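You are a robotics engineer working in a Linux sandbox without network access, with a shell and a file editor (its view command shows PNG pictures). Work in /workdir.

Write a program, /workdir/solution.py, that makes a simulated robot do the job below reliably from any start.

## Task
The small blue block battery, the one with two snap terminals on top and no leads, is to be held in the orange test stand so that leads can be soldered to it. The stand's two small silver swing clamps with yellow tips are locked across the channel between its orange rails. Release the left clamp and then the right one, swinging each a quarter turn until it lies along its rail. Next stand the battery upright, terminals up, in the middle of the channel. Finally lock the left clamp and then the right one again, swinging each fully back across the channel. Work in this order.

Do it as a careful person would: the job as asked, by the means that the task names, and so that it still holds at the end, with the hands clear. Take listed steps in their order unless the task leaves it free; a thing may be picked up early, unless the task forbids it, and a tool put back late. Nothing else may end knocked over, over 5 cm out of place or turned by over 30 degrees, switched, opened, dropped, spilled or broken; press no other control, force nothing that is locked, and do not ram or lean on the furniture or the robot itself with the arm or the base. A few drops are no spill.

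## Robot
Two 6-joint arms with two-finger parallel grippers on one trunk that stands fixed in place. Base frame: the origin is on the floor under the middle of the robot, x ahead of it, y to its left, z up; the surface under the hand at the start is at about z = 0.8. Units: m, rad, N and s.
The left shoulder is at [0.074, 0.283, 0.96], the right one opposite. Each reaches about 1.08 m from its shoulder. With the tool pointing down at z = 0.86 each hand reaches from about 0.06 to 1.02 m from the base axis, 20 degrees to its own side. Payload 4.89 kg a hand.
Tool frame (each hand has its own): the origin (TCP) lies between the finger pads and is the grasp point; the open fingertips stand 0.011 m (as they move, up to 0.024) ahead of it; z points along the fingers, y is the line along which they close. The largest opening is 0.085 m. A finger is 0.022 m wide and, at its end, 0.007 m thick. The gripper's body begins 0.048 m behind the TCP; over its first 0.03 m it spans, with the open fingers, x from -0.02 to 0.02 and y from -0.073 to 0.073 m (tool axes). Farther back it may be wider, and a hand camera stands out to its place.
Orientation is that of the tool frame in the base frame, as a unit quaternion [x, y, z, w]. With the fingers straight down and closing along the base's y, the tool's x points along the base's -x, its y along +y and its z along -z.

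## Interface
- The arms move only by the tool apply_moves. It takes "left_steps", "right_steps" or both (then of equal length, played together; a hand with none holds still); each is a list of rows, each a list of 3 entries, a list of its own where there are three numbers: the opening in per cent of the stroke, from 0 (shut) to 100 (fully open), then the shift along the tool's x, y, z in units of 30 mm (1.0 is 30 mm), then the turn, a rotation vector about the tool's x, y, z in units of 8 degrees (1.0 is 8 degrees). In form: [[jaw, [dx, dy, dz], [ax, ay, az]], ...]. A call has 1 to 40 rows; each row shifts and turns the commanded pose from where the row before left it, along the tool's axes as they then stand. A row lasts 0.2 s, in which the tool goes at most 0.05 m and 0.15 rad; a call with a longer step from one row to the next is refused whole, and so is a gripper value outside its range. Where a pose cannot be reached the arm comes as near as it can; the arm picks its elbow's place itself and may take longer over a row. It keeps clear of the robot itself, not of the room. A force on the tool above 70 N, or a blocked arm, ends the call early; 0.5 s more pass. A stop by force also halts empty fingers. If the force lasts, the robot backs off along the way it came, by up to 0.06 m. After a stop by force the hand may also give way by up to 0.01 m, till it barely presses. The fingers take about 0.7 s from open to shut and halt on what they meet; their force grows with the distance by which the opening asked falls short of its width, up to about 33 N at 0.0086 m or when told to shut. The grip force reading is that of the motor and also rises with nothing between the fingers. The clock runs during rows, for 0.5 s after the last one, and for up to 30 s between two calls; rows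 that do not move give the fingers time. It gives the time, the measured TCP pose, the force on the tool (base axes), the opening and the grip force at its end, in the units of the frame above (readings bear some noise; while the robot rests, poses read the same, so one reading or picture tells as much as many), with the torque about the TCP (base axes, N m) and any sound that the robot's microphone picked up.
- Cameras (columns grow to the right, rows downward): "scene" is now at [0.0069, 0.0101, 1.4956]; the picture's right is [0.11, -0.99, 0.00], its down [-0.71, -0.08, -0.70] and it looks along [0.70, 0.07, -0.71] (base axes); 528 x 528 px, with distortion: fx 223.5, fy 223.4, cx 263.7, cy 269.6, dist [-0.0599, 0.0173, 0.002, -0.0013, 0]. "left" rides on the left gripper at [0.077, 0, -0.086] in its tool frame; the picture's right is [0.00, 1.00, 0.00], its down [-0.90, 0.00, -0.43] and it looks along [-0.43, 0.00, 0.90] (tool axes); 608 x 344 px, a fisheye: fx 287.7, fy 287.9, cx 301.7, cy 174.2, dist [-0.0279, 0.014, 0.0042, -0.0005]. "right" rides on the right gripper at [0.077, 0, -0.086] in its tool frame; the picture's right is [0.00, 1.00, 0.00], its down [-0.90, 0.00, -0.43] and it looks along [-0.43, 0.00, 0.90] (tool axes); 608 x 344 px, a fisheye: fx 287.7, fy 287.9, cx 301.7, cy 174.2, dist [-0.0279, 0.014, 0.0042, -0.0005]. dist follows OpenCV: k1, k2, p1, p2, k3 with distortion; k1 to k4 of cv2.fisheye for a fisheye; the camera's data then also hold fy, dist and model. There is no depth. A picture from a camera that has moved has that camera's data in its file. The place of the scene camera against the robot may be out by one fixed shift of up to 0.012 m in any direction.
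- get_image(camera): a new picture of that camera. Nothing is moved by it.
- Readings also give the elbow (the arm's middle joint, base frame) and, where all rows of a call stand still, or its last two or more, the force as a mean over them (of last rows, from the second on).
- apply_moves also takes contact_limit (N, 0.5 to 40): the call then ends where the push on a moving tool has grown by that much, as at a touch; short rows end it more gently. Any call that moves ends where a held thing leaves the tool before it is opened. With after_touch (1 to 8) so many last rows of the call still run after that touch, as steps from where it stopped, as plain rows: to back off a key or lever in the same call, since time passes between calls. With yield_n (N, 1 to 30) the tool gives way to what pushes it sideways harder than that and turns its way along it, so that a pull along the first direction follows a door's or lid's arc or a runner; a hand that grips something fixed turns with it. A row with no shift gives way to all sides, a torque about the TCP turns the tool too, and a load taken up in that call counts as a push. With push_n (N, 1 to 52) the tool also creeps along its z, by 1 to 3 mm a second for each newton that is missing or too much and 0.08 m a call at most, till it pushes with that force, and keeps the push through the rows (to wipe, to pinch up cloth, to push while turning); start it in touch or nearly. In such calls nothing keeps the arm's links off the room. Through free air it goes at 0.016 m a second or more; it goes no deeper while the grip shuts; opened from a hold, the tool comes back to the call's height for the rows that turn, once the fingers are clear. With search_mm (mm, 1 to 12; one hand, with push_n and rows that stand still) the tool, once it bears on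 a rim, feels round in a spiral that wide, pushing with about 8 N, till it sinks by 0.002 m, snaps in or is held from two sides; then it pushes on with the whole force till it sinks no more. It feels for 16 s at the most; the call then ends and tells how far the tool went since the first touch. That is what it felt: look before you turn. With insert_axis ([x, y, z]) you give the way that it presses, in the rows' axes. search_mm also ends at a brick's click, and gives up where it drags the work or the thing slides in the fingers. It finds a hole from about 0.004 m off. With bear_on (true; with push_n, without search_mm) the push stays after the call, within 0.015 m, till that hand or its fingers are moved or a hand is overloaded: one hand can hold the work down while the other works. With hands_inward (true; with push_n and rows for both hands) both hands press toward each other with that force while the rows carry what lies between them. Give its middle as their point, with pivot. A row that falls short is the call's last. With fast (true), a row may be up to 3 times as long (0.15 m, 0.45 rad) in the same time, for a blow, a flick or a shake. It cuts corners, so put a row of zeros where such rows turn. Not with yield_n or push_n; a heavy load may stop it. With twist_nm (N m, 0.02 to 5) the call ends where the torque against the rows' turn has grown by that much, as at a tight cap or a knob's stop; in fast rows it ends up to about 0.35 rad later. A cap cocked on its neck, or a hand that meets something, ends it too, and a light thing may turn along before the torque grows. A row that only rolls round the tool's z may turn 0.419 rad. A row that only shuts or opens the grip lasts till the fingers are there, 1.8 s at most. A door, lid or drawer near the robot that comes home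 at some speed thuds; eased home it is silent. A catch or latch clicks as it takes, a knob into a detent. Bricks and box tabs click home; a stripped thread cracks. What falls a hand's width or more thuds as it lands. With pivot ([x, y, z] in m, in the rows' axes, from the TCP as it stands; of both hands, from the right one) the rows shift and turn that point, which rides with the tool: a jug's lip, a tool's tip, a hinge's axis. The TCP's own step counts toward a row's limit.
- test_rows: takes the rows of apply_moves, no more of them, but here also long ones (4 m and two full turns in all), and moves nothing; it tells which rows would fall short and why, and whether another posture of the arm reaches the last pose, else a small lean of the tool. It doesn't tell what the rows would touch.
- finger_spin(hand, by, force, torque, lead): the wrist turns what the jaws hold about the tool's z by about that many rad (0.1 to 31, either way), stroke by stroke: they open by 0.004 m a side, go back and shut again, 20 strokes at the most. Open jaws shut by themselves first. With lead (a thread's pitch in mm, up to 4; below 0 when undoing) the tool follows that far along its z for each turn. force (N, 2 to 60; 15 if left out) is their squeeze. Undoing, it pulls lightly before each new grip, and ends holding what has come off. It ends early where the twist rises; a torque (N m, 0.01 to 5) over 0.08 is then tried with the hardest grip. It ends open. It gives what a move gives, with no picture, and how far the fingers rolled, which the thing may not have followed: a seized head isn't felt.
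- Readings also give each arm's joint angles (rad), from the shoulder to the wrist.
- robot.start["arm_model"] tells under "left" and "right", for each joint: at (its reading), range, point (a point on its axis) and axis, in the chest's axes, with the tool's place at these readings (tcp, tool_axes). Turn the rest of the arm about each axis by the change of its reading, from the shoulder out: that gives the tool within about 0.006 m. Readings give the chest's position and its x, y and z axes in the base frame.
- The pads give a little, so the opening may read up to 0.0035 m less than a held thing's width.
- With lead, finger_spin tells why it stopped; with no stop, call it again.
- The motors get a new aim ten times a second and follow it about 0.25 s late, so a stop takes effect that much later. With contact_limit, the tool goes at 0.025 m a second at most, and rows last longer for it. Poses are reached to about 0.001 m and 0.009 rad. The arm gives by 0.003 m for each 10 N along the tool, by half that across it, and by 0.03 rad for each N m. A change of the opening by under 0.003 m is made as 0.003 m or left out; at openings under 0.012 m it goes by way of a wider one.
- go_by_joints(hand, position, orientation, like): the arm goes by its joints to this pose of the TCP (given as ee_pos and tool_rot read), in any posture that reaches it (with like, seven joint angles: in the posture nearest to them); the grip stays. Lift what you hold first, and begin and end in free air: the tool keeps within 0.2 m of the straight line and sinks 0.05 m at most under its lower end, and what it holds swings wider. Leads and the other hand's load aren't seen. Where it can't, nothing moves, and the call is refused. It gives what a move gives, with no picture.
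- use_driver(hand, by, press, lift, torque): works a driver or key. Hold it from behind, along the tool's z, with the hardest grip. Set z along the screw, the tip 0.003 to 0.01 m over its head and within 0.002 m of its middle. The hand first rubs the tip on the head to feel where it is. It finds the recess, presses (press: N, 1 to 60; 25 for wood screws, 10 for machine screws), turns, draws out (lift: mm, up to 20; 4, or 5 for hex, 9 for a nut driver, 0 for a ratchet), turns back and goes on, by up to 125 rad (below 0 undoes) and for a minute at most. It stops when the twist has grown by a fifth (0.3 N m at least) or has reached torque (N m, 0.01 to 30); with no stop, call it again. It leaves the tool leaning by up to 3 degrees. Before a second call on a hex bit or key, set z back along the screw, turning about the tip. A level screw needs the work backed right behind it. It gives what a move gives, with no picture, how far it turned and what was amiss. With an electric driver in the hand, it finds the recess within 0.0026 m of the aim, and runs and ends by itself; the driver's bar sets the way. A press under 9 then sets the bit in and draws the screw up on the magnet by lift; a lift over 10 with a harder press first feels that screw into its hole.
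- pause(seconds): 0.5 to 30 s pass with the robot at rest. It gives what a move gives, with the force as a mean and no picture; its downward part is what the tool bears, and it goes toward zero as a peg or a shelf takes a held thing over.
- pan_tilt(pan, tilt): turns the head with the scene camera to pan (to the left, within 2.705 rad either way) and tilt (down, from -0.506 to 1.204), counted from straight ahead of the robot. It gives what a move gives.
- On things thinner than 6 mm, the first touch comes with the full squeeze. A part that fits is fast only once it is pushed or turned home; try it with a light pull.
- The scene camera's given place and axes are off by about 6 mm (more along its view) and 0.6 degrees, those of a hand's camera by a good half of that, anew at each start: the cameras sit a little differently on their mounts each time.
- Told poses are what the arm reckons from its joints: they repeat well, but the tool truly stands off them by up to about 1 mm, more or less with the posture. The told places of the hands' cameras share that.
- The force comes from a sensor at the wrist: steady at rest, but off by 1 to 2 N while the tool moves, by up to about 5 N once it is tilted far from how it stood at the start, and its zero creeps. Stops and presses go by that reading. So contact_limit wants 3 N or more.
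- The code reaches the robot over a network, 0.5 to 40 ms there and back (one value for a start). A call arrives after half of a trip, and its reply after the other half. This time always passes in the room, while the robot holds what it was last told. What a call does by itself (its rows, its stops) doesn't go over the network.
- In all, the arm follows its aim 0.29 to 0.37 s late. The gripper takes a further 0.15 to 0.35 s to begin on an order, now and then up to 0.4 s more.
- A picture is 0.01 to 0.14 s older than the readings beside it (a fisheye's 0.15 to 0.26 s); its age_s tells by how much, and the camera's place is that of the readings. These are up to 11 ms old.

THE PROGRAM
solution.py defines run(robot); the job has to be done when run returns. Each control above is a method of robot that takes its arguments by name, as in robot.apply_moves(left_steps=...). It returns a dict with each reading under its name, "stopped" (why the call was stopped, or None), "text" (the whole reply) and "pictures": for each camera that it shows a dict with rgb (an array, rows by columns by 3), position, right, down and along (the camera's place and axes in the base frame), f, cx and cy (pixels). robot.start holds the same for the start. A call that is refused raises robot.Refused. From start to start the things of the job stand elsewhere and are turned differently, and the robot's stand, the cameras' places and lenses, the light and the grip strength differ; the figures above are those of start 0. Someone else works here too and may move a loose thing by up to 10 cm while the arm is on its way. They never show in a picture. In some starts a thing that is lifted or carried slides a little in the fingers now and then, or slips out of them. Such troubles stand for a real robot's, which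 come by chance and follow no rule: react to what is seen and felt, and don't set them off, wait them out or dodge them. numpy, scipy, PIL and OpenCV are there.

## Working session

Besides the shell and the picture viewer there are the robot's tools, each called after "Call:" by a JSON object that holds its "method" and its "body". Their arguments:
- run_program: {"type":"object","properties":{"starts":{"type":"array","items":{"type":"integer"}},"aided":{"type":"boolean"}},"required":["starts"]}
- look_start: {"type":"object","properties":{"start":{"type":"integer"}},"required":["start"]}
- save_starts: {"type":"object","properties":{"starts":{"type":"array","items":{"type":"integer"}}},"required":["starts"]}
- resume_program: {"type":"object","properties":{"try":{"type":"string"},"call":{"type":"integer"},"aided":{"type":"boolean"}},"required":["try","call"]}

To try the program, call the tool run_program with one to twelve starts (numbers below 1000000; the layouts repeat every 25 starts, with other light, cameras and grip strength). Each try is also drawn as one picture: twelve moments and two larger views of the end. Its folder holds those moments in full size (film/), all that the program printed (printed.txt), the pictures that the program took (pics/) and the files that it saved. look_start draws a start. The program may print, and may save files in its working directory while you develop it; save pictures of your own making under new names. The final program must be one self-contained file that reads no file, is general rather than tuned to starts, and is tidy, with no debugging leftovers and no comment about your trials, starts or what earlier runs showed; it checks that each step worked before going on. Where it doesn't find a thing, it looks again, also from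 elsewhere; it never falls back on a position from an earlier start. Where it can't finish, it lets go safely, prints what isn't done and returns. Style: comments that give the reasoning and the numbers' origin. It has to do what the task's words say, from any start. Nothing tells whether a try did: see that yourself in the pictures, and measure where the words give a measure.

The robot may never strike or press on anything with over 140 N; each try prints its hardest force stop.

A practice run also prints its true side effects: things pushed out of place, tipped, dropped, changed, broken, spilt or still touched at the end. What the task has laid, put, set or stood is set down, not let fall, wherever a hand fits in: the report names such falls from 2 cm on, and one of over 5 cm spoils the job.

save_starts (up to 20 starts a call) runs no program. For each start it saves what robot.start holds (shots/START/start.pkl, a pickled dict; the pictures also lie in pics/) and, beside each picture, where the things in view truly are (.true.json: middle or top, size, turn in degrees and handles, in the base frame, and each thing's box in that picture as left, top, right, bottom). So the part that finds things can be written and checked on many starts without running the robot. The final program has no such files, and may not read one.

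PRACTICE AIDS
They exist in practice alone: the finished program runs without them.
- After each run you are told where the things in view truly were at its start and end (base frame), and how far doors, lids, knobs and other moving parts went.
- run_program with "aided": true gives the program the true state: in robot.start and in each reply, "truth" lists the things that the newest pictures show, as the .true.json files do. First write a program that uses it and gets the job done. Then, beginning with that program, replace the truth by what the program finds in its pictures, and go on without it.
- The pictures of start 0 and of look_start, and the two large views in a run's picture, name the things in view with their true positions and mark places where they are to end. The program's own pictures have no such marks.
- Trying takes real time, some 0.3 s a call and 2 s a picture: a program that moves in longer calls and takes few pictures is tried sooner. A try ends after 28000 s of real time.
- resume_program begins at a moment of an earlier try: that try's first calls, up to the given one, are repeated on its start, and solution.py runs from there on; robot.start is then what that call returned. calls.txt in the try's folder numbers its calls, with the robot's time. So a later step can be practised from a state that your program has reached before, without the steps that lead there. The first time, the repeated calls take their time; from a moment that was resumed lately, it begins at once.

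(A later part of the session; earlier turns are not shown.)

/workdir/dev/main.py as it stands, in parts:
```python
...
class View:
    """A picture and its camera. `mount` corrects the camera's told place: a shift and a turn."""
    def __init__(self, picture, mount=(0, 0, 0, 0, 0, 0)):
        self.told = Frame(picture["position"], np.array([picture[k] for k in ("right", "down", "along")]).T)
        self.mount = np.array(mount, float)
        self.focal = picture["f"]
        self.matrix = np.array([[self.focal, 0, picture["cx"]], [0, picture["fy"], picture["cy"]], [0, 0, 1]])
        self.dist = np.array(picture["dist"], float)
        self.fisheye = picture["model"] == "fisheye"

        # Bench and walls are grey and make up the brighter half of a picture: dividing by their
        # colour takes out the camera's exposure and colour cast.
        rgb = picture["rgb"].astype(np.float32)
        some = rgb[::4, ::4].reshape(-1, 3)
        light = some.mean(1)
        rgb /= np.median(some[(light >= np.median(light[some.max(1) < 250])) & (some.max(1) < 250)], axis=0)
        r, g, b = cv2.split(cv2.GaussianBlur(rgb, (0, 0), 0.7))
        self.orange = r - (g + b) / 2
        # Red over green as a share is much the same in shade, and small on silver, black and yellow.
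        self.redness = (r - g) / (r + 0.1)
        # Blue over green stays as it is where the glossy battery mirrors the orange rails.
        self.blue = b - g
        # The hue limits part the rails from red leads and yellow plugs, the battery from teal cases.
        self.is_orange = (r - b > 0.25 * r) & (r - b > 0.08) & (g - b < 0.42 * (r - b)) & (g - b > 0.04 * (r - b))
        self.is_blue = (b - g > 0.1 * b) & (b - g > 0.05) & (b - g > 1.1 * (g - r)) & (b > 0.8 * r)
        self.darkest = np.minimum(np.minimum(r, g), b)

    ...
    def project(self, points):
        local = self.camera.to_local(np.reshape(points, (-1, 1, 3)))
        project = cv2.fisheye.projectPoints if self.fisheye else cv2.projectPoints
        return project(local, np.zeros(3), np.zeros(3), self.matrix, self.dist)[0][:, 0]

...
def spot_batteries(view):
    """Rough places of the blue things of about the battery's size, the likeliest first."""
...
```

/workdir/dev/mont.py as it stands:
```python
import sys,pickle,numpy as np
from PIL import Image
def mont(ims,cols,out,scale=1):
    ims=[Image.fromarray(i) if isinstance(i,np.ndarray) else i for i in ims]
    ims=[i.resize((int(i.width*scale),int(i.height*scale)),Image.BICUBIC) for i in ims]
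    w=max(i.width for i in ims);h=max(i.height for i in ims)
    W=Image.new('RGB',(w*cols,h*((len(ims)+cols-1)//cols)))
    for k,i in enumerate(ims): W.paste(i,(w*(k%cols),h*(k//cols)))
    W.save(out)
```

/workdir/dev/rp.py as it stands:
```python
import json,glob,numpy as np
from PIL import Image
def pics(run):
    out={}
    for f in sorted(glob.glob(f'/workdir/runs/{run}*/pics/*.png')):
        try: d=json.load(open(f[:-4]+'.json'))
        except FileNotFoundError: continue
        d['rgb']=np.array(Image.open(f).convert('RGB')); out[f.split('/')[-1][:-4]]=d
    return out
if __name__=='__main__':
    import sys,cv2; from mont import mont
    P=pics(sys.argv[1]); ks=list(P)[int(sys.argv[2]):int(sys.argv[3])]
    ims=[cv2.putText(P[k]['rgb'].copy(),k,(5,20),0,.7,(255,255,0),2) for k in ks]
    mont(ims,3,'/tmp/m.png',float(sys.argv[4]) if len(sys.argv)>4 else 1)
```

Call:
{"method": "run_program", "body": {"starts": [0,8,11,13], "aided": true}}

```text
start 0: the program ran to its end; ended at 619 s after 522 calls; force stops 0; side effects: none; picture: runs/019_start0/film.png
truly, at the start (base frame, m): left stand clamp middle [0.769, 0.211, 0.848], turned to 90.0 degrees (shut 0.0, open 90.0); right stand clamp middle [0.791, 0.168, 0.848], turned to 90.0 degrees (shut 0.0, open 90.0); block battery middle [0.344, 0.102, 0.824], turned 62.0 degrees; test stand channel top [0.78, 0.19, 0.84], turned -90.0 degrees; first motor bell middle [0.643, -0.091, 0.815], turned to -0.0 degrees (shut 0.0, open 360.0); first brushless motor middle [0.663, -0.09, 0.817], turned -85.0 degrees; motor lead middle [0.658, -0.08, 0.814]; motor lead middle [0.654, -0.071, 0.812]; motor lead middle [0.649, -0.068, 0.809]; second motor bell middle [0.648, -0.156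, 0.815], turned to -0.5 degrees (shut 0.0, open 360.0); second brushless motor middle [0.667, -0.15, 0.816], turned -71.0 degrees; servo horn middle [0.601, 0.376, 0.84], turned to -31.0 degrees (shut -60.0, open 60.0); third motor bell middle [0.641, -0.214, 0.815], turned to -0.0 degrees (shut 0.0, open 360.0); third brushless motor middle [0.66, -0.212, 0.816], turned -85.0 degrees; motor lead middle [0.645, -0.226, 0.808]; motor lead middle [0.643, -0.22, 0.804]
truly, at the end (base frame, m): left stand clamp middle [0.759, 0.222, 0.848], turned to -0.0 degrees (shut 0.0, open 90.0); right stand clamp middle [0.801, 0.158, 0.848], turned to -0.0 degrees (shut 0.0, open 90.0); block battery middle [0.78, 0.19, 0.864], turned -1.0 degrees; test stand channel top [0.78, 0.19, 0.84], turned -90.0 degrees; servo horn middle [0.601, 0.376, 0.84], turned to -31.0 degrees (shut -60.0, open 60.0); servo middle [0.595, 0.37, 0.819], turned -90.0 degrees; fifth propeller nut middle [0.611, -0.294, 0.814], turned -102.0 degrees; fifth propeller washer middle [0.616, -0.295, 0.814], turned -102.0 degrees; servo lead middle [0.603, 0.296, 0.801]
truly, parts that move: left stand clamp turns from 0 (shut) to 90 (open) degrees: 90 at the start, -0 to 90 on the way, -0 at the end; right stand clamp turns from 0 (shut) to 90 (open) degrees: 90 at the start, -0 to 90 on the way, -0 at the end; first motor bell turns from 0 (shut) to 360 (open) degrees: -0 at the start, -0 to -0 on the way, -0 at the end; second motor bell turns from 0 (shut) to 360 (open) degrees: -0.5 at the start, -0.5 to -0.5 on the way, -0.5 at the end; servo horn turns from -60 (shut) to 60 (open) degrees: -31 at the start, -31 to -31 on the way, -31 at the end; third motor bell turns from 0 (shut) to 360 (open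) degrees: -0 at the start, -0 to -0 on the way, -0 at the end; throttle knob turns from 0 (shut) to 240 (open) degrees: 0 at the start, 0 to 0 on the way, 0 at the end; tester power key slides from 0 (shut) to 2 (open) mm: -0 at the start, -0 to -0 on the way, -0 at the end
0.  1.]
plan 0 1 -1 [0.432 0.144 0.89 ]
unmoved [-1.3  0.4]
unmoved [-1.3  0.4]
width 0.0175
=== dropped near [0.432 0.144 0.845]
ends [np.True_, np.True_] [0.89 0.49]
battery [0.5587 0.1563 0.8132] 135.0 [-0.76 -0.65  0.  ]
room 0.043162793
spot [0.497 0.086 0.8  ] 0.10075659 0.549981646349915
plan 0 1 1 [0.497 0.086 0.813]
unmoved [-0.7  0.7]
unmoved [-0.8  0.8]
width 0.0175
touch True [0.  0.9 0.4] [-0.4, -0.4, 1.0]
ends [np.True_, np.True_] [0.47 0.95]
battery [0.4981 0.0868 0.8128] 133.4 [ 0.79 -0.62 -0.  ]
room 0.098694585
plan -50 1 1 [0.498 0.087 0.823]
unmoved [-1.   1.6]
unmoved [-1.1  2.2]
width 0.0175
touch True [0.4 0.3 0.1] [-0.2, 0.2, 0.8]
ends [np.False_, np.True_] [0.97 0.29]
battery [0.4993 0.0869 0.8224] 141.1 [ 0. -0.  1.]
plan 0 1 1 [0.781 0.191 0.862]
unmoved [-0.8  0.8]
unmoved [-0.8  0.9]
width 0.0175
touch True [-0.2  0.5  0.4] [-0.3, 0.2, 1.3]
centre [0.2 0.6 0. ] 0.23
ends [np.False_, np.True_] [0.82 0.33]
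battery [0.7814 0.1915 0.8626] 179.4 [ 0. -0.  1.]
Done: place.
ends [np.False_, np.True_] [0.83 0.41]
battery [0.7815 0.1912 0.8622] 180.0 [ 0. -0.  1.]
plan 0 1 -1 [0.772 0.199 0.89 ]
unmoved [-0.9  0.9]
unmoved [-1.3  0.6]
width 0.0175
=== dropped stand [0.772 0.199 0.841]
ends [np.True_, np.False_] [0.54 0.84]
battery [0.7884 0.1785 0.8563] 47.0 [ 0.74 -0.54  0.4 ]
spot [ 0.376 -0.03   0.8  ] 0.11269459 0.5500026320951095
plan 0 0 1 [ 0.376 -0.03   0.809]
unmoved [-0.4  0.8]
unmoved [-0.6  0.8]
width 0.0
Setback (place): the grip on the battery is not right.
Setback (place): stopped in row 3 (left hand): the held thing left the tool; the commanded pose is now the measured one.
ends [np.True_, np.False_] [0.61 0.74]
battery [0.7897 0.1826 0.8554] 52.3 [ 0.8  -0.5   0.34]
spot [0.439 0.021 0.8  ] 0.1007876 0.5499862887867257
plan 0 0 1 [0.439 0.021 0.809]
unmoved [-0.4  0.3]
unmoved [-0.8  0.7]
width 0.0288
touch True [0.3 0.6 1.4] [-0.5, 0.1, 1.0]
ends [np.True_, np.True_] [0.43 0.86]
battery [0.4405 0.0237 0.8083] 45.0 [ 0.71 -0.71 -0.  ]
room 0.14869459
plan -50 0 1 [0.441 0.024 0.823]
unmoved [-1.   1.6]
unmoved [-1.4  2.2]
width 0.0264
touch True [ 0.3  0.4 -0.3] [-0.8, -0.1, 0.6]
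ends [np.True_, np.False_] [0.25 0.82]
battery [0.4417 0.0244 0.8224] 44.4 [ 0. -0.  1.]
plan 0 1 1 [0.781 0.191 0.862]
unmoved [-1.1  0.8]
unmoved [-1.5  0.3]
width 0.0175
touch True [ 0.4 -0.4  0.3] [-1.1, 0.4, 0.6]
centre [0.2 0.3 0. ] 0.26
ends [np.False_, np.True_] [0.6  0.39]
battery [0.7813 0.1911 0.8627] -0.7 [ 0. -0.  1.]
Done: place.

start 8: the program ran to its end; ended at 779 s after 982 calls; force stops 0; side effects: none; picture: runs/019_start8/film.png
truly, at the start (base frame, m): right stand clamp middle [0.991, 0.068, 0.848], turned to 90.0 degrees (shut 0.0, open 90.0); block battery middle [0.744, -0.087, 0.824], turned 75.0 degrees; test stand channel top [0.98, 0.09, 0.84], turned -90.0 degrees; servo horn middle [0.801, 0.276, 0.84], turned to -31.0 degrees (shut -60.0, open 60.0); servo middle [0.795, 0.27, 0.819], turned -90.0 degrees; first motor bell middle [0.843, -0.192, 0.815], turned to -0.0 degrees (shut 0.0, open 360.0); tester power key middle [0.797, 0.036, 0.823], slid to -0.0 (shut 0.0, open 0.002); motor lead middle [0.849, -0.168, 0.809]; servo lead middle [0.803, 0.196, 0.801]; motor lead middle [0.854, -0.171, 0.812]; motor lead middle [0.858, -0.18, 0.814]; first brushless motor middle [0.863, -0.19, 0.817], turned -85.0 degrees; second motor bell middle [0.848, -0.256, 0.815], turned to -0.5 degrees (shut 0.0, open 360.0); third motor phase a bullet plug middle [0.8, -0.335, 0.803], turned 82.0 degrees; third motor phase b bullet plug middle [0.804, -0.351, 0.805], turned 93.0 degrees; second brushless motor middle [0.867, -0.25, 0.816], turned -71.0 degrees
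truly, at the end (base frame, m): 
truly, parts that move: right stand clamp turns from 0 (shut) to 90 (open) degrees: 90 at the start, -0 to 90 on the way, -0 at the end; servo horn turns from -60 (shut) to 60 (open) degrees: -31 at the start, -31 to -31 on the way, -31 at the end; first motor bell turns from 0 (shut) to 360 (open) degrees: -0 at the start, -0 to -0 on the way, -0 at the end; tester power key slides from 0 (shut) to 2 (open) mm: -0 at the start, -0 to -0 on the way, -0 at the end; second motor bell turns from 0 (shut) to 360 (open) degrees: -0.5 at the start, -0.5 to -0.5 on the way, -0.5 at the end; supply power key slides from 0 (shut) to 2 (open) mm: -0 at the start, -0 to -0 on the way, -0 at the end; tachometer power key slides from 0 (shut) to 2 (open) mm: -0 at the start, -0 to -0 on the way, -0 at the end; throttle knob turns from 0 (shut) to 240 (open) degrees: 0 at the start, 0 to 0 on the way, 0 at the end
ra can't be brought there.
Looking for the battery: the camera can't be brought there.
Looking for the battery: the camera can't be brought there.
Looking for the battery: the camera can't be brought there.
Looking for the battery: the camera can't be brought there.
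Looking for the battery: the camera can't be brought there.
Looking for the battery: the camera can't be brought there.
Looking for the battery: the camera can't be brought there.
Looking for the battery: the camera can't be brought there.
Looking for the battery: the camera can't be brought there.
Looking for the battery: the camera can't be brought there.
Looking for the battery: the camera can't be brought there.
Looking for the battery: the camera can't be brought there.
Looking for the battery: the camera can't be brought there.
Looking for the battery: the camera can't be brought there.
Looking for the battery: the camera can't be brought there.
Looking for the battery: the camera can't be brought there.
Looking for the battery: the camera can't be brought there.
Looking for the battery: the camera can't be brought there.
Looking for the battery: the camera can't be brought there.
Looking for the battery: the camera can't be brought there.
Looking for the battery: the battery is not there.
Looking for the battery: the battery is not there.
Setback (place): the battery is not in sight.
Looking for the battery: the camera can't be brought there.
Looking for the battery: the camera can't be brought there.
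Looking for the battery: the camera can't be brought there.
Looking for the battery: the camera can't be brought there.
Looking for the battery: the camera can't be brought there.
Looking for the battery: the camera can't be brought there.
Setback (place): the arm fell short.
Looking for the battery: the camera can't be brought there.
Looking for the battery: the camera can't be brought there.
Looking for the battery: the camera can't be brought there.
Looking for the battery: the camera can't be brought there.
Setback (place): the arm fell short.
Looking for the battery: the camera can't be brought there.
Looking for the battery: the camera can't be brought there.
Looking for the battery: the camera can't be brought there.
Looking for the battery: the camera can't be brought there.
Looking for the battery: the camera can't be brought there.
Looking for the battery: the camera can't be brought there.
Setback (place): the arm fell short.
The hand could not be drawn back: the arm fell short.

start 11: the program ran to its end; ended at 514 s after 439 calls; force stops 0; side effects: none; picture: runs/019_start11/film.png
truly, at the start (base frame, m): left stand clamp middle [0.669, 0.011, 0.848], turned to 90.0 degrees (shut 0.0, open 90.0); right stand clamp middle [0.691, -0.032, 0.848], turned to 90.0 degrees (shut 0.0, open 90.0); block battery middle [0.215, -0.028, 0.824], turned -128.0 degrees; test stand channel top [0.68, -0.01, 0.84], turned -90.0 degrees; servo horn middle [0.501, 0.176, 0.84], turned to -31.0 degrees (shut -60.0, open 60.0); voltage knob middle [0.693, 0.188, 0.864], turned to 0.0 degrees (shut 0.0, open 240.0); servo middle [0.495, 0.17, 0.819], turned -90.0 degrees; supply power key middle [0.698, 0.247, 0.876], slid to -0.0 (shut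 0.0, open 0.002); supply lead middle [0.601, 0.106, 0.805]; servo lead middle [0.503, 0.096, 0.801]; supply lead middle [0.607, 0.093, 0.805]; supply output key middle [0.698, 0.247, 0.845], slid to -0.0 (shut 0.0, open 0.002); motor lead middle [0.558, -0.28, 0.814]; motor lead middle [0.554, -0.271, 0.812]; first motor bell middle [0.543, -0.291, 0.815], turned to -0.0 degrees (shut 0.0, open 360.0); first brushless motor middle [0.563, -0.29, 0.817], turned -85.0 degrees
truly, at the end (base frame, m): left stand clamp middle [0.659, 0.022, 0.848], turned to -0.0 degrees (shut 0.0, open 90.0); right stand clamp middle [0.701, -0.042, 0.848], turned to -0.0 degrees (shut 0.0, open 90.0); block battery middle [0.382, 0.221, 0.824], turned 173.0 degrees; test stand channel top [0.68, -0.01, 0.84], turned -90.0 degrees; servo horn middle [0.501, 0.176, 0.84], turned to -31.0 degrees (shut -60.0, open 60.0); servo middle [0.495, 0.17, 0.819], turned -90.0 degrees; servo lead middle [0.503, 0.096, 0.801]; servo plug middle [0.49, 0.033, 0.801], turned 180.0 degrees; supply lead middle [0.601, 0.106, 0.805]; supply lead middle [0.607, 0.093, 0.805]; throttle knob middle [0.511, -0.028, 0.829], turned to 0.0 degrees (shut 0.0, open 240.0); sponge middle [0.63, 0.41, 0.816]; supply power key middle [0.698, 0.247, 0.876], slid to -0.0 (shut 0.0, open 0.002); voltage knob middle [0.693, 0.188, 0.864], turned to 0.0 degrees (shut 0.0, open 240.0); servo tester middle [0.505, -0.041, 0.815], turned -85.0 degrees; supply output key middle [0.698, 0.247, 0.845], slid to -0.0 (shut 0.0, open 0.002)
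truly, parts that move: left stand clamp turns from 0 (shut) to 90 (open) degrees: 90 at the start, -0 to 90 on the way, -0 at the end; right stand clamp turns from 0 (shut) to 90 (open) degrees: 90 at the start, -0 to 90 on the way, -0 at the end; servo horn turns from -60 (shut) to 60 (open) degrees: -31 at the start, -31 to -31 on the way, -31 at the end; voltage knob turns from 0 (shut) to 240 (open) degrees: 0 at the start, 0 to 0 on the way, 0 at the end; supply power key slides from 0 (shut) to 2 (open) mm: -0 at the start, -0 to -0 on the way, -0 at the end; supply output key slides from 0 (shut) to 2 (open) mm: -0 at the start, -0 to -0 on the way, -0 at the end; first motor bell turns from 0 (shut) to 360 (open) degrees: -0 at the start, -0 to -0 on the way, -0 at the end; tester power key slides from 0 (shut) to 2 (open) mm: -0 at the start, -0 to -0 on the way, -0 at the end
ds [np.True_, np.True_] [0.94 0.5 ]
battery [0.3542 0.0466 0.8081] -31.8 [0.53 0.85 0.  ]
room 0.1355752
plan -50 0 -1 [0.354 0.047 0.823]
unmoved [-1.7  1. ]
unmoved [-1.2  1.2]
width 0.0264
touch True [-0.4 -0.4  0.7] [-1.3, 2.1, 0.2]
ends [np.True_, np.False_] [0.24 0.85]
battery [0.3539 0.0466 0.8221] 148.0 [ 0. -0.  1.]
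plan 0 1 1 [ 0.68  -0.01   0.862]
unmoved [-0.8  0.6]
unmoved [-1.1  0.4]
width 0.0175
touch True [-0.3  0.5  0.5] [-0.3, 0.0, 1.1]
centre [1.  1.6 0. ] 0.25
ends [np.False_, np.True_] [0.46 0.26]
battery [ 0.681  -0.0081  0.8629] -0.0 [ 0. -0.  1.]
Done: place.
ends [np.False_, np.True_] [0.86 0.3 ]
battery [ 0.681  -0.0079  0.8624] 0.0 [ 0. -0.  1.]
plan 0 1 1 [ 0.636 -0.008  0.89 ]
unmoved [-1.1  1.1]
unmoved [-1.2  0.5]
width 0.0175
=== dropped stand [ 0.636 -0.008  0.83 ]
ends [np.True_, np.True_] [0.48 0.7 ]
battery [0.588  0.0064 0.8154] 136.6 [-1.    0.06  0.  ]
room 0.042344194
spot [0.352 0.046 0.8  ] 0.101906985 0.5499935487753079
plan 0 1 1 [0.352 0.046 0.813]
unmoved [-1.3  0.9]
unmoved [-2.1  0.7]
width 0.0175
touch True [-0.3  0.7  2.5] [-1.2, 0.2, 0.1]
ends [np.True_, np.True_] [0.43 0.94]
battery [0.3539 0.0485 0.8121] 135.3 [0.52 0.86 0.  ]
room 0.13102637
plan -50 1 1 [0.354 0.049 0.823]
unmoved [-1.2  1.7]
unmoved [-1.4  2.1]
width 0.0175
touch True [0.4 0.3 1.4] [-1.1, 2.2, -0.3]
ends [np.True_, np.False_] [0.25 0.91]
battery [0.3542 0.0488 0.8219] 58.9 [ 0. -0.  1.]
plan 0 1 1 [ 0.68  -0.01   0.862]
unmoved [-1.   0.4]
unmoved [-1.   0.1]
width 0.0175
touch True [-0.2 -0.5  0.2] [-1.4, 0.6, 0.4]
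centre [ 0.1 -0.1  0. ] 0.25
ends [np.True_, np.False_] [0.25 0.84]
battery [ 0.6799 -0.0091  0.8634] 0.8 [ 0. -0.  1.]
Done: place.
ends [np.True_, np.False_] [0.28 0.87]
battery [ 0.6801 -0.0092  0.8626] 1.3 [ 0. -0.  1.]
plan 0 1 1 [ 0.356 -0.017  0.89 ]
unmoved [-1.   0.9]
unmoved [-1.4  0.6]
width 0.0175
=== dropped near [ 0.356 -0.017  0.826]
Looking for the battery: the battery is not there.
Looking for the battery: the battery is not there.
ends [np.True_, np.True_] [0.89 0.58]
battery [0.3813 0.2196 0.808 ] 173.2 [-0.12 -0.99 -0.  ]
room 0.10545118
plan -50 0 -1 [0.381 0.22  0.823]
unmoved [-0.6  0.7]
unmoved [-0.6  0.7]
width 0.0264
touch True [ 0.4  0.8 -2. ] [-1.3, -1.0, 0.6]
Setback (place): the arm fell short.
Setback (place): the arm fell short.
Setback (place): the arm fell short.
Setback (place): the arm fell short.
Setback (place): the arm fell short.
The hand could not be drawn back: the arm fell short.

start 13: the program ran to its end; ended at 426 s after 390 calls; force stops 0; side effects: none; picture: runs/019_start13/film.png
truly, at the start (base frame, m): left stand clamp middle [0.769, 0.111, 0.848], turned to 90.0 degrees (shut 0.0, open 90.0); block battery middle [0.521, 0.175, 0.824], turned -26.0 degrees; test stand channel top [0.78, 0.09, 0.84], turned -90.0 degrees; servo horn middle [0.601, 0.276, 0.84], turned to -31.0 degrees (shut -60.0, open 60.0); servo middle [0.595, 0.27, 0.819], turned -90.0 degrees; servo lead middle [0.603, 0.196, 0.801]; servo plug middle [0.59, 0.133, 0.801], turned 180.0 degrees; supply lead middle [0.701, 0.206, 0.805]; supply power key middle [0.798, 0.347, 0.876], slid to -0.0 (shut 0.0, open 0.002); supply lead middle [0.707, 0.193, 0.805]; voltage knob middle [0.793, 0.288, 0.864], turned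 to 0.0 degrees (shut 0.0, open 240.0); throttle knob middle [0.617, 0.073, 0.829], turned to 0.0 degrees (shut 0.0, open 240.0); first motor bell middle [0.643, -0.191, 0.815], turned to -0.0 degrees (shut 0.0, open 360.0); supply output key middle [0.798, 0.347, 0.845], slid to -0.0 (shut 0.0, open 0.002); first brushless motor middle [0.663, -0.19, 0.817], turned -85.0 degrees; second motor bell middle [0.648, -0.256, 0.815], turned to -0.5 degrees (shut 0.0, open 360.0)
truly, at the end (base frame, m): left stand clamp middle [0.759, 0.122, 0.848], turned to -0.0 degrees (shut 0.0, open 90.0); right stand clamp middle [0.801, 0.058, 0.848], turned to -0.0 degrees (shut 0.0, open 90.0); block battery middle [0.634, 0.115, 0.809], turned 77.0 degrees; test stand channel top [0.78, 0.09, 0.84], turned -90.0 degrees; servo horn middle [0.601, 0.276, 0.84], turned to -31.0 degrees (shut -60.0, open 60.0); third motor phase a bullet plug middle [0.6, -0.335, 0.803], turned 82.0 degrees; third propeller nut middle [0.613, -0.316, 0.813], turned -85.0 degrees; servo middle [0.595, 0.27, 0.819], turned -90.0 degrees; fifth motor bell middle [0.642, -0.401, 0.814], turned to 0.0 degrees (shut 0.0, open 360.0); third propeller washer middle [0.621, -0.316, 0.813], turned -83.0 degrees; fourth motor bell middle [0.651, -0.354, 0.814], turned to 0.1 degrees (shut 0.0, open 360.0); fifth brushless motor middle [0.661, -0.405, 0.815], turned -102.0 degrees; third motor bell middle [0.641, -0.314, 0.815], turned to -0.0 degrees (shut 0.0, open 360.0)
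truly, parts that move: left stand clamp turns from 0 (shut) to 90 (open) degrees: 90 at the start, -0 to 90 on the way, -0 at the end; servo horn turns from -60 (shut) to 60 (open) degrees: -31 at the start, -31 to -31 on the way, -31 at the end; supply power key slides from 0 (shut) to 2 (open) mm: -0 at the start, -0 to -0 on the way, -0 at the end; voltage knob turns from 0 (shut) to 240 (open) degrees: 0 at the start, 0 to 0 on the way, 0 at the end; throttle knob turns from 0 (shut) to 240 (open) degrees: 0 at the start, 0 to 0 on the way, 0 at the end; first motor bell turns from 0 (shut) to 360 (open) degrees: -0 at the start, -0 to -0 on the way, -0 at the end; supply output key slides from 0 (shut) to 2 (open) mm: -0 at the start, -0 to -0 on the way, -0 at the end; second motor bell turns from 0 (shut) to 360 (open) degrees: -0.5 at the start, -0.5 to -0.5 on the way, -0.5 at the end
.1]
width 0.0176
=== dropped stand [0.745 0.079 0.848]
ends [np.True_, np.True_] [0.94 0.46]
battery [0.6816 0.0465 0.817 ] 98.8 [-0.99 -0.15  0.01]
spot [0.479 0.03  0.8  ] 0.099088386 0.5722585591206835
plan 0 0 1 [0.479 0.03  0.809]
unmoved [-0.9  0.8]
unmoved [-1.2  0.5]
width 0.0276
touch True [-0.5  0.9  1.2] [0.2, -0.1, -0.3]
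ends [np.True_, np.True_] [0.46 0.87]
battery [0.4803 0.0312 0.8098] 47.0 [ 0.73 -0.68 -0.  ]
room 0.104
plan -50 0 1 [0.48  0.031 0.823]
unmoved [-0.5  0.6]
unmoved [-0.3  0.9]
width 0.0264
touch True [-1.   0.7  0.9] [0.9, 0.2, -0.2]
ends [np.False_, np.True_] [0.8  0.27]
battery [0.4813 0.0311 0.8237] 47.2 [ 0. -0.  1.]
plan 0 1 1 [0.781 0.09  0.863]
unmoved [-0.9  0.2]
unmoved [-1.1  0.1]
width 0.0176
touch True [0.4 0.2 0.7] [-0.3, 0.5, 0.5]
centre [ 0.7 -0.6  0. ] 0.32
ends [np.False_, np.True_] [0.77 0.11]
battery [0.7817 0.089  0.8638] 0.1 [ 0. -0.  1.]
Done: place.
ends [np.False_, np.True_] [0.76 0.1 ]
battery [0.7816 0.089  0.8641] -0.1 [ 0. -0.  1.]
plan 0 1 1 [0.608 0.149 0.89 ]
unmoved [-1.3  0.7]
unmoved [-1.6  0.6]
width 0.0176
=== dropped near [0.608 0.149 0.819]
ends [np.True_, np.True_] [0.53 0.87]
battery [0.633  0.1148 0.8096] 77.6 [ 0.98 -0.21 -0.  ]
room 0.043937996
spot [0.481 0.03  0.8  ] 0.09946358 0.574075270063565
plan 0 0 1 [0.481 0.03  0.809]
unmoved [-2.1  0.2]
Setback (place): the fingers can't get round the battery.
ends [np.True_, np.True_] [0.54 0.85]
battery [0.6331 0.115  0.81  ] 77.6 [ 0.98 -0.21 -0.  ]
room 0.043550394
spot [0.479 0.03  0.8  ] 0.09987598 0.5722585591206835
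plan 0 0 1 [0.479 0.03  0.809]
unmoved [-0.9  0.4]
Setback (place): the fingers can't get round the battery.
ends [np.True_, np.True_] [0.53 0.83]
battery [0.6331 0.1148 0.8095] 77.6 [ 0.98 -0.22 -0.  ]
room 0.043937996
spot [0.48  0.032 0.8  ] 0.10026979 0.5714237208982994
plan 0 0 1 [0.48  0.032 0.809]
unmoved [-1.4  0.2]
Setback (place): the fingers can't get round the battery.
ends [np.True_, np.True_] [0.52 0.84]
battery [0.6331 0.1148 0.8097] 77.5 [ 0.98 -0.22 -0.  ]
room 0.043937996
spot [0.479 0.03  0.8  ] 0.09946358 0.5722585591206835
plan 0 0 1 [0.479 0.03  0.809]
unmoved [-0.8  0.2]
Setback (place): the fingers can't get round the battery.
ends [np.True_, np.True_] [0.51 0.85]
battery [0.6331 0.1149 0.8098] 77.4 [ 0.98 -0.22 -0.  ]
room 0.043937996
spot [0.478 0.031 0.8  ] 0.10026979 0.5704430745264655
plan 0 0 1 [0.478 0.031 0.809]
unmoved [-1.1  0.4]
Setback (place): the fingers can't get round the battery.
```

```bash
cd /workdir/dev; grep -v "camera can't" ../runs/019_start8/printed.txt | cut -c1-150 | tail -32; echo; tail -22 ../runs/019_start11/calls.txt | tr '\n' ';'; python - <<'E'
from rp import *
from mont import mont
import cv2
ims=[]
P=pics('019_start13'); ks=list(P); 
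ims+=[cv2.putText(P[k]['rgb'].copy(),k,(5,20),0,.7,(255,255,0),2) for k in ks[-3:]]
P=pics('019_start0'); ks=list(P); print(len(ks))
ims+=[cv2.putText(P[k]['rgb'].copy(),k,(5,20),0,.7,(255,255,0),2) for k in ks[-40:-31]]
mont(ims,3,'/tmp/m.png',.75)
E
```

```text
stand left [0.9795 0.0893 0.8414] -0.0
Done: stand.
swing left 24 True 13.5 90
Done: l.
swing right 27 True 9.2 90
Done: r.
ends [np.True_, np.False_] [0.28 0.94]
battery [ 0.7444 -0.0879  0.8245] 74.6 [ 0. -0.  1.]
plan 0 1 1 [ 0.801 -0.037  0.89 ]
unmoved [-0.7  0.6]
unmoved [-0.8  0.7]
width 0.0178
=== dropped near [ 0.801 -0.037  0.811]
ends [np.True_, np.True_] [0.94 0.51]
battery [ 0.6845 -0.1228  0.8151] 134.6 [ 0.96  0.29 -0.  ]
room 0.15102637
spot [ 0.731 -0.07   0.8  ] 0.10066358 0.8311376601320656
plan 0 1 1 [ 0.731 -0.07   0.813]
unmoved [-0.6  0.4]
unmoved [-0.8  0.5]
width 0.0178
touch True [-0.  -0.7  2.1] [0.1, -0.2, 1.2]
Looking for the battery: the battery is not there.
Looking for the battery: the battery is not there.
Setback (place): the battery is not in sight.
Looking for the battery: the battery is not there.
Looking for the battery: the battery is not there.
Setback (place): the battery is not in sight.
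Setback (place): the arm fell short.
Setback (place): the arm fell short.
Setback (place): the arm fell short.
The hand could not be drawn back: the arm fell short.

418 479.1 s pause;419 479.2 s get_image;420 479.2 s test_rows;421 480.8 s apply_moves;422 486.9 s apply_moves;423 488.0 s pause;424 488.0 s get_image;425 491.2 s apply_moves;426 492.2 s pause;427 492.2 s get_image;428 494.5 s apply_moves;429 495.8 s apply_moves;430 499.6 s apply_moves;431 502.7 s apply_moves;432 506.2 s apply_moves;433 507.7 s apply_moves;434 509.8 s apply_moves;435 510.7 s apply_moves;436 511.7 s apply_moves;437 512.6 s apply_moves;438 513.5 s apply_moves;439 514.4 s apply_moves;108
```

View /tmp/m.png

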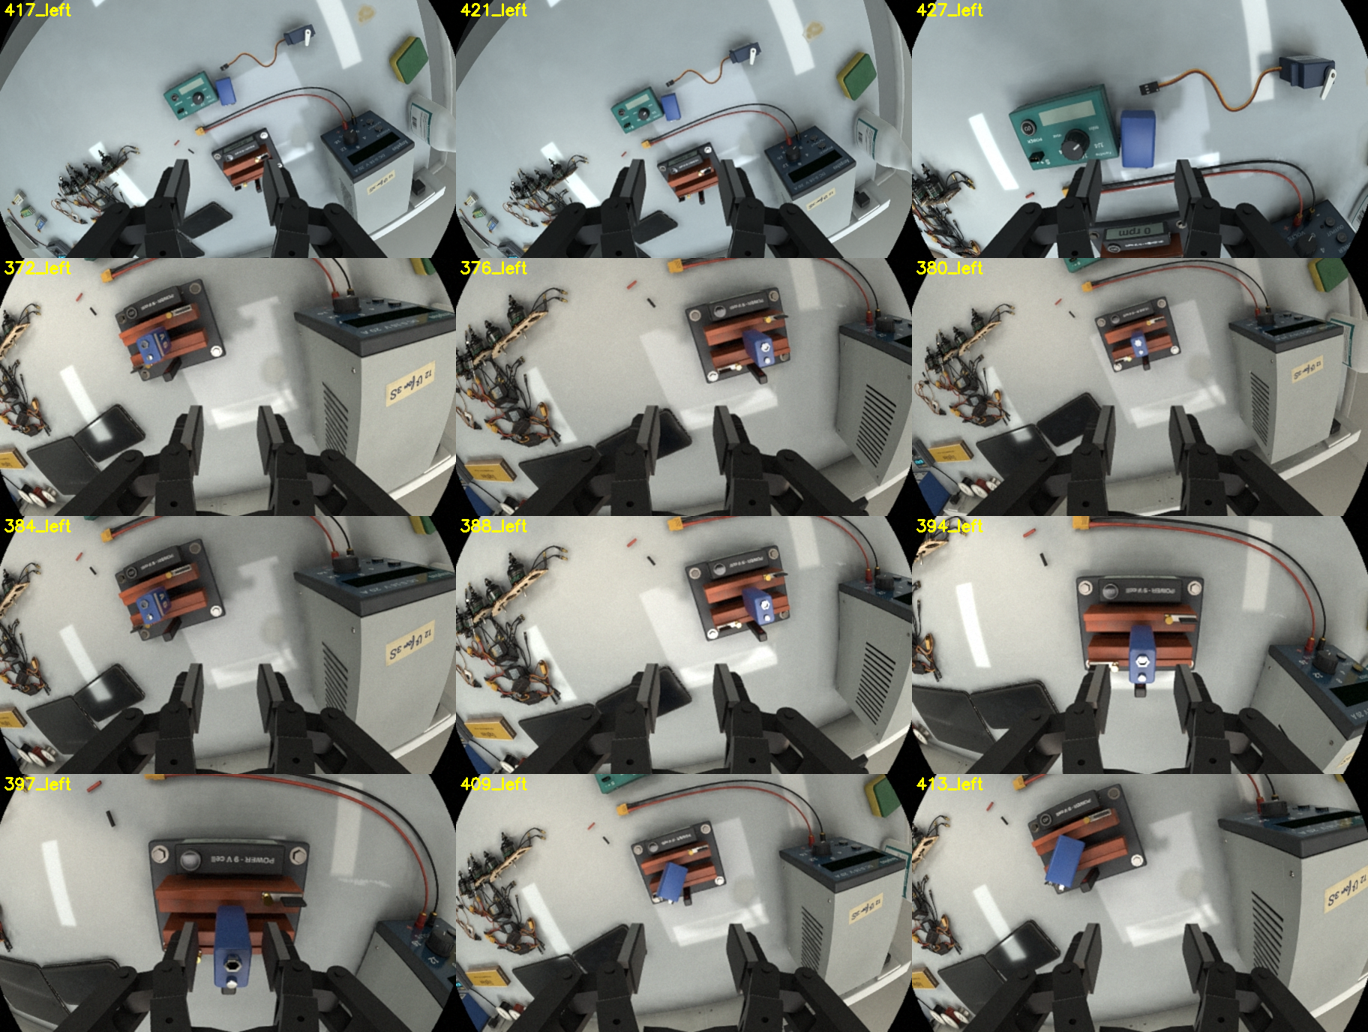

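View /workdir/runs/019_start8/film.png

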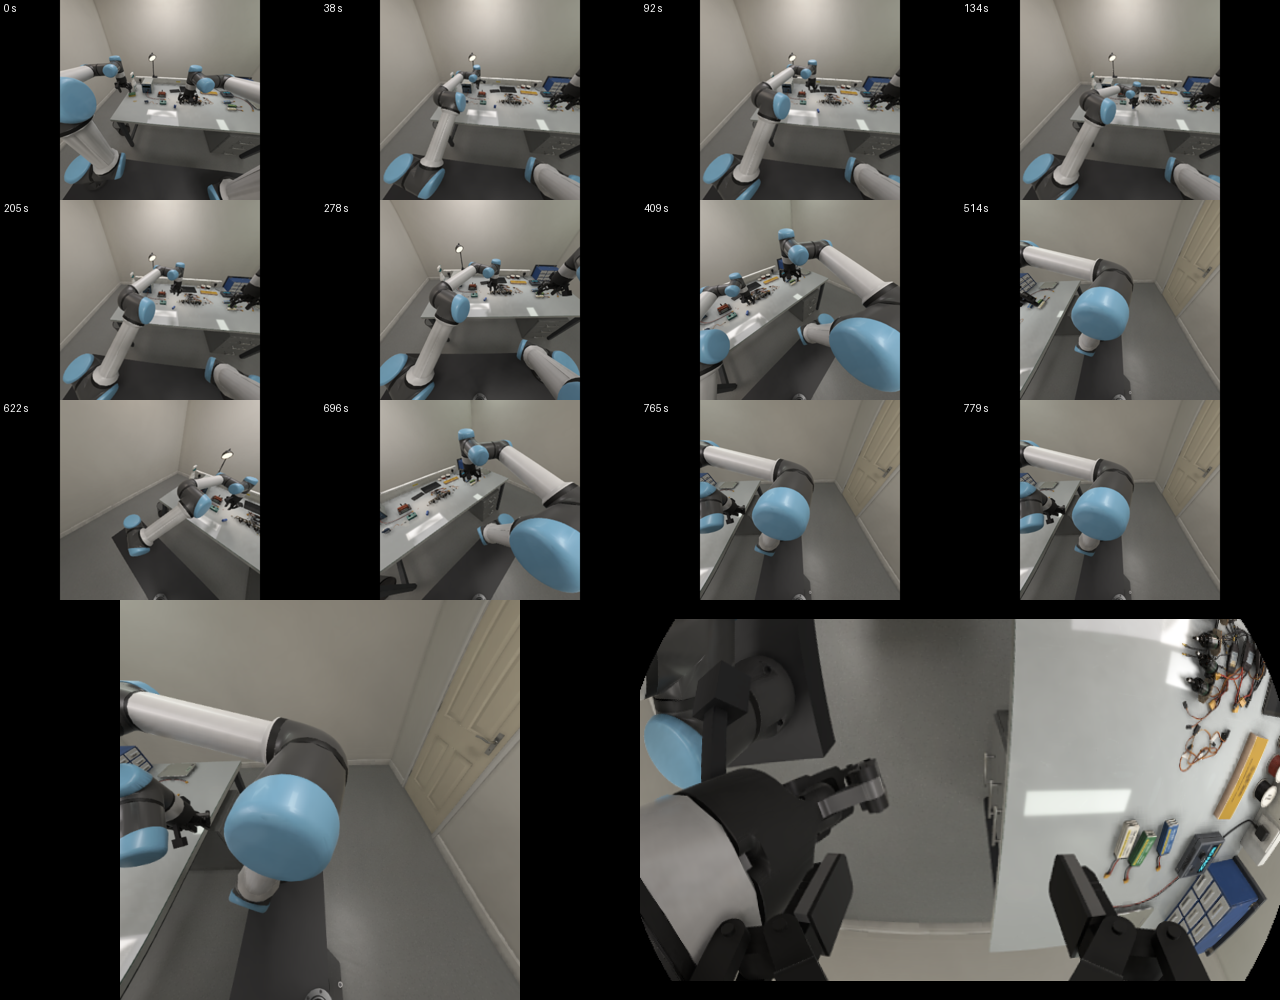

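```bash
cd /workdir/dev; cat > t22.py <<'E'
from main import *; from rp import pics; from mont import mont
import sys
P=pics(sys.argv[1]); ks=list(P)[int(sys.argv[2]):int(sys.argv[3])]; ims=[]
for k in ks:
    v=View(P[k]); c=spot_batteries(v); im=P[k]['rgb'].copy()
    print(k,np.round(P[k]['position'],2),[np.round(p,2).tolist() for p in c])
    for p in c:
        u=v.project(p)[0]
        if np.linalg.norm(p[:2]-eval(sys.argv[4]))>.06:
            x,y=np.clip(u.astype(int),40,[im.shape[1]-40,im.shape[0]-40]); cr=cv2.resize(im[y-40:y+40,x-40:x+40],(200,200))
            cv2.circle(cr,tuple(((u-[x-40,y-40])*2.5).astype(int).tolist()),30,(255,0,0),1)
            ims.append(cv2.putText(cr,k[:5]+str(np.round(p[:2],2)),(2,15),0,.45,(255,255,0),1))
mont(ims[:28],7,'/tmp/m.png',1)
E
python t22.py 019_start8 26 75 "[.731,-.07]"
```

```text
139_left [0.72 0.02 1.06] [[0.73, -0.07, 0.81]]
143_left [ 0.63 -0.09  1.06] [[0.73, -0.07, 0.81]]
148_left [0.66 0.06 1.01] [[0.73, -0.07, 0.81]]
153_left [ 0.67 -0.03  1.11] [[0.72, -0.07, 0.86]]
157_left [0.72 0.03 1.06] [[0.73, -0.07, 0.81]]
161_left [ 0.63 -0.09  1.06] [[0.73, -0.07, 0.81]]
162_scene [0.01 0.01 1.5 ] [[0.72, -0.06, 0.81]]
166_left [ 0.66 -0.02  1.1 ] [[0.73, -0.07, 0.81]]
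170_left [0.73 0.02 1.01] [[0.73, -0.07, 0.81]]
174_left [ 0.64 -0.1   1.01] [[0.73, -0.07, 0.81]]
179_left [0.66 0.06 1.01] [[0.73, -0.07, 0.81]]
183_left [ 0.66 -0.02  1.1 ] [[0.73, -0.07, 0.81]]
187_left [0.73 0.02 1.01] [[0.73, -0.07, 0.81]]
192_left [ 0.64 -0.1   1.01] [[0.73, -0.07, 0.81]]
194_left [ 0.64 -0.1   1.01] [[0.73, -0.07, 0.81]]
198_left [ 0.67 -0.03  1.1 ] [[0.72, -0.07, 0.86]]
202_left [0.72 0.02 1.06] [[0.73, -0.07, 0.81]]
206_left [ 0.63 -0.09  1.06] [[0.73, -0.07, 0.81]]
211_left [ 0.67 -0.03  1.1 ] [[0.72, -0.07, 0.86]]
215_left [0.72 0.02 1.06] [[0.73, -0.07, 0.81]]
219_left [ 0.63 -0.09  1.06] [[0.73, -0.07, 0.81]]
221_right [ 0.32 -0.42  1.27] [[0.74, -0.08, 0.81]]
226_left [ 0.68 -0.03  1.1 ] [[0.72, -0.07, 0.86]]
230_left [0.72 0.03 1.06] [[0.73, -0.07, 0.81]]
234_left [ 0.64 -0.09  1.06] [[0.73, -0.07, 0.81]]
238_left [ 0.68 -0.03  1.1 ] [[0.72, -0.07, 0.86]]
242_left [0.72 0.03 1.06] [[0.73, -0.07, 0.81]]
247_left [ 0.63 -0.09  1.06] [[0.73, -0.07, 0.81]]
254_left [0.31 0.42 1.25] [[0.73, -0.08, 0.81], [0.84, -0.64, 0.86]]
259_left [ 0.67 -0.03  1.1 ] [[0.72, -0.07, 0.86]]
263_left [0.73 0.02 1.01] [[0.73, -0.07, 0.81]]
267_left [ 0.65 -0.1   1.01] [[0.73, -0.07, 0.81]]
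271_left [ 0.67 -0.03  1.1 ] [[0.73, -0.07, 0.81]]
275_left [0.73 0.02 1.01] [[0.73, -0.07, 0.81]]
280_left [ 0.65 -0.1   1.01] [[0.73, -0.07, 0.81]]
284_left [0.66 0.06 1.01] [[0.73, -0.07, 0.81]]
287_right [ 0.31 -0.42  1.25] [[0.74, -0.07, 0.81]]
292_left [ 0.68 -0.03  1.1 ] [[0.72, -0.07, 0.86]]
296_left [0.72 0.02 1.06] [[0.73, -0.07, 0.81]]
300_left [ 0.63 -0.09  1.06] [[0.73, -0.07, 0.81]]
304_left [0.66 0.06 1.01] [[0.73, -0.07, 0.81]]
309_left [ 0.68 -0.03  1.1 ] [[0.72, -0.07, 0.86]]
313_left [0.72 0.02 1.06] [[0.73, -0.07, 0.81]]
317_left [ 0.64 -0.09  1.06] [[0.73, -0.07, 0.81]]
318_scene [ 0.01 -0.    1.5 ] [[0.72, -0.06, 0.81]]
322_left [ 0.66 -0.02  1.1 ] [[0.73, -0.07, 0.81]]
326_left [0.73 0.02 1.01] [[0.73, -0.07, 0.81]]
330_left [ 0.64 -0.1   1.01] [[0.73, -0.07, 0.81]]
334_left [ 0.66 -0.02  1.1 ] [[0.73, -0.07, 0.81]]
```

View /tmp/m.png

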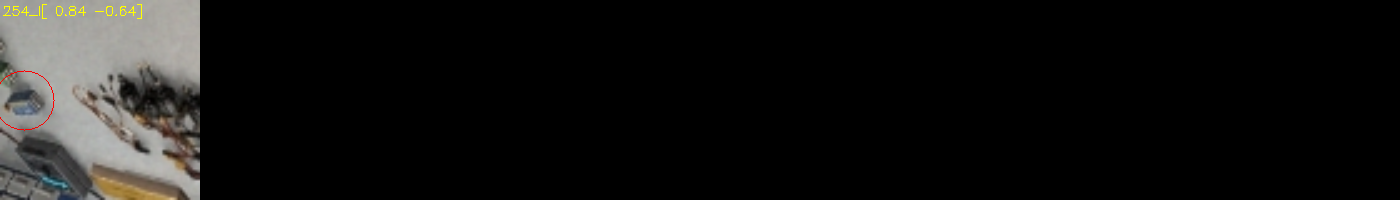

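```bash
cd /workdir/dev; python t22.py 019_start8 75 400 "[.731,-.07]" | awk '!/\]\]$/ || /\], \[/' | tail -40;  python - <<'E'
from rp import *
P=pics('019_start8'); ks=list(P)
for k in ks[-22:]: print(k,np.round(P[k]['position'],2),np.round(P[k]['along'],2),np.round(P[k]['right'],2))
E
tail -30 ../runs/019_start8/calls.txt | tr '\n' ';'
```

```text
441_left [0.34 0.49 1.25] []
470_scene [-0.02 -0.07  1.5 ] [[0.73, -0.06, 0.81], [0.81, 0.28, 0.81], [0.83, -0.68, 0.86]]
537_left [0.4  0.32 1.25] []
538_scene [-0.09  0.09  1.5 ] []
542_right [ 0.4  -0.33  1.25] []
543_scene [-0.09 -0.09  1.5 ] [[0.28, -0.7, 0.85], [0.15, -0.37, 0.82]]
547_left [ 0.23 -0.46  1.02] []
551_left [ 0.23 -0.46  1.02] []
637_right [ 0.4  -0.33  1.25] []
645_left [0.31 0.42 1.25] [[0.73, -0.07, 0.81], [0.84, -0.64, 0.86]]
818_left [0.34 0.48 1.25] []
880_left [0.4  0.33 1.25] []
881_scene [-0.09  0.09  1.5 ] []
885_right [ 0.4  -0.33  1.25] []
891_left [ 0.27 -0.33  1.09] []
895_left [ 0.28 -0.36  1.1 ] []
918_scene [-0.09 -0.09  1.5 ] [[0.88, -0.57, 0.81], [0.16, -0.38, 0.81]]
944_left [ 0.28 -0.36  1.1 ] []
946_right [ 0.4  -0.33  1.25] []
972_left [ 0.28 -0.36  1.1 ] []
974_right [ 0.4  -0.33  1.25] []
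998_scene [-0.09 -0.09  1.5 ] [[0.88, -0.57, 0.81], [0.16, -0.37, 0.81]]
846_left [ 0.63 -0.09  1.06] [ 0.35 -0.26 -0.9 ] [ 0.59  0.81 -0.  ]
847_scene [-0.02 -0.07  1.5 ] [ 0.49 -0.5  -0.72] [-0.72 -0.7   0.  ]
851_left [ 0.67 -0.02  1.1 ] [ 0.36 -0.25 -0.9 ] [0.58 0.81 0.01]
855_left [0.73 0.02 1.01] [ 0.35 -0.26 -0.9 ] [ 0.59  0.81 -0.  ]
859_left [ 0.64 -0.1   1.01] [ 0.35 -0.26 -0.9 ] [ 0.59  0.81 -0.  ]
863_left [0.66 0.06 1.02] [-0.26 -0.34 -0.9 ] [ 0.81 -0.59 -0.01]
867_left [ 0.67 -0.02  1.1 ] [ 0.35 -0.25 -0.9 ] [0.58 0.81 0.  ]
871_left [0.73 0.02 1.01] [ 0.35 -0.25 -0.9 ] [0.59 0.81 0.  ]
875_left [ 0.64 -0.1   1.01] [ 0.34 -0.25 -0.9 ] [ 0.59  0.81 -0.  ]
880_left [0.4  0.33 1.25] [-0.01  0.6  -0.8 ] [-1.   -0.03 -0.01]
881_scene [-0.09  0.09  1.5 ] [-0.02  0.7  -0.72] [1.   0.03 0.  ]
885_right [ 0.4  -0.33  1.25] [-0.02 -0.6  -0.8 ] [ 1.   -0.03  0.  ]
886_scene [-0.09 -0.09  1.5 ] [-0.02 -0.7  -0.72] [-1.    0.03  0.  ]
891_left [ 0.27 -0.33  1.09] [ 0.21 -0.73 -0.65] [ 0.96  0.27 -0.  ]
895_left [ 0.28 -0.36  1.1 ] [ 0.2  -0.67 -0.71] [0.96 0.27 0.01]
918_scene [-0.09 -0.09  1.5 ] [-0.02 -0.7  -0.72] [-1.    0.03  0.  ]
944_left [ 0.28 -0.36  1.1 ] [ 0.2  -0.67 -0.71] [0.96 0.27 0.01]
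946_right [ 0.4  -0.33  1.25] [-0.02 -0.6  -0.8 ] [ 1.   -0.03  0.  ]
970_scene [-0.09 -0.09  1.5 ] [-0.02 -0.7  -0.72] [-1.    0.03  0.  ]
972_left [ 0.28 -0.36  1.1 ] [ 0.2  -0.67 -0.71] [0.96 0.27 0.01]
974_right [ 0.4  -0.33  1.25] [-0.02 -0.6  -0.8 ] [ 1.   -0.03  0.  ]
998_scene [-0.09 -0.09  1.5 ] [-0.02 -0.7  -0.72] [-1.    0.03  0.  ]
953 774.3 s test_rows;954 774.4 s test_rows;955 774.4 s test_rows;956 774.4 s test_rows;957 774.4 s test_rows;958 774.4 s test_rows;959 774.5 s test_rows;960 774.5 s test_rows;961 774.5 s test_rows;962 774.5 s test_rows;963 774.6 s test_rows;964 774.6 s test_rows;965 774.6 s test_rows;966 774.6 s test_rows;967 774.6 s test_rows;968 774.6 s test_rows;969 774.6 s test_rows;970 774.7 s test_rows;971 774.7 s test_rows;972 774.7 s test_rows;973 774.8 s test_rows;974 774.8 s test_rows;975 774.8 s test_rows;976 774.8 s test_rows;977 775.8 s pause;978 775.8 s get_image;979 777.1 s pause;980 777.1 s get_image;981 778.0 s apply_moves;982 778.9 s apply_moves;
```

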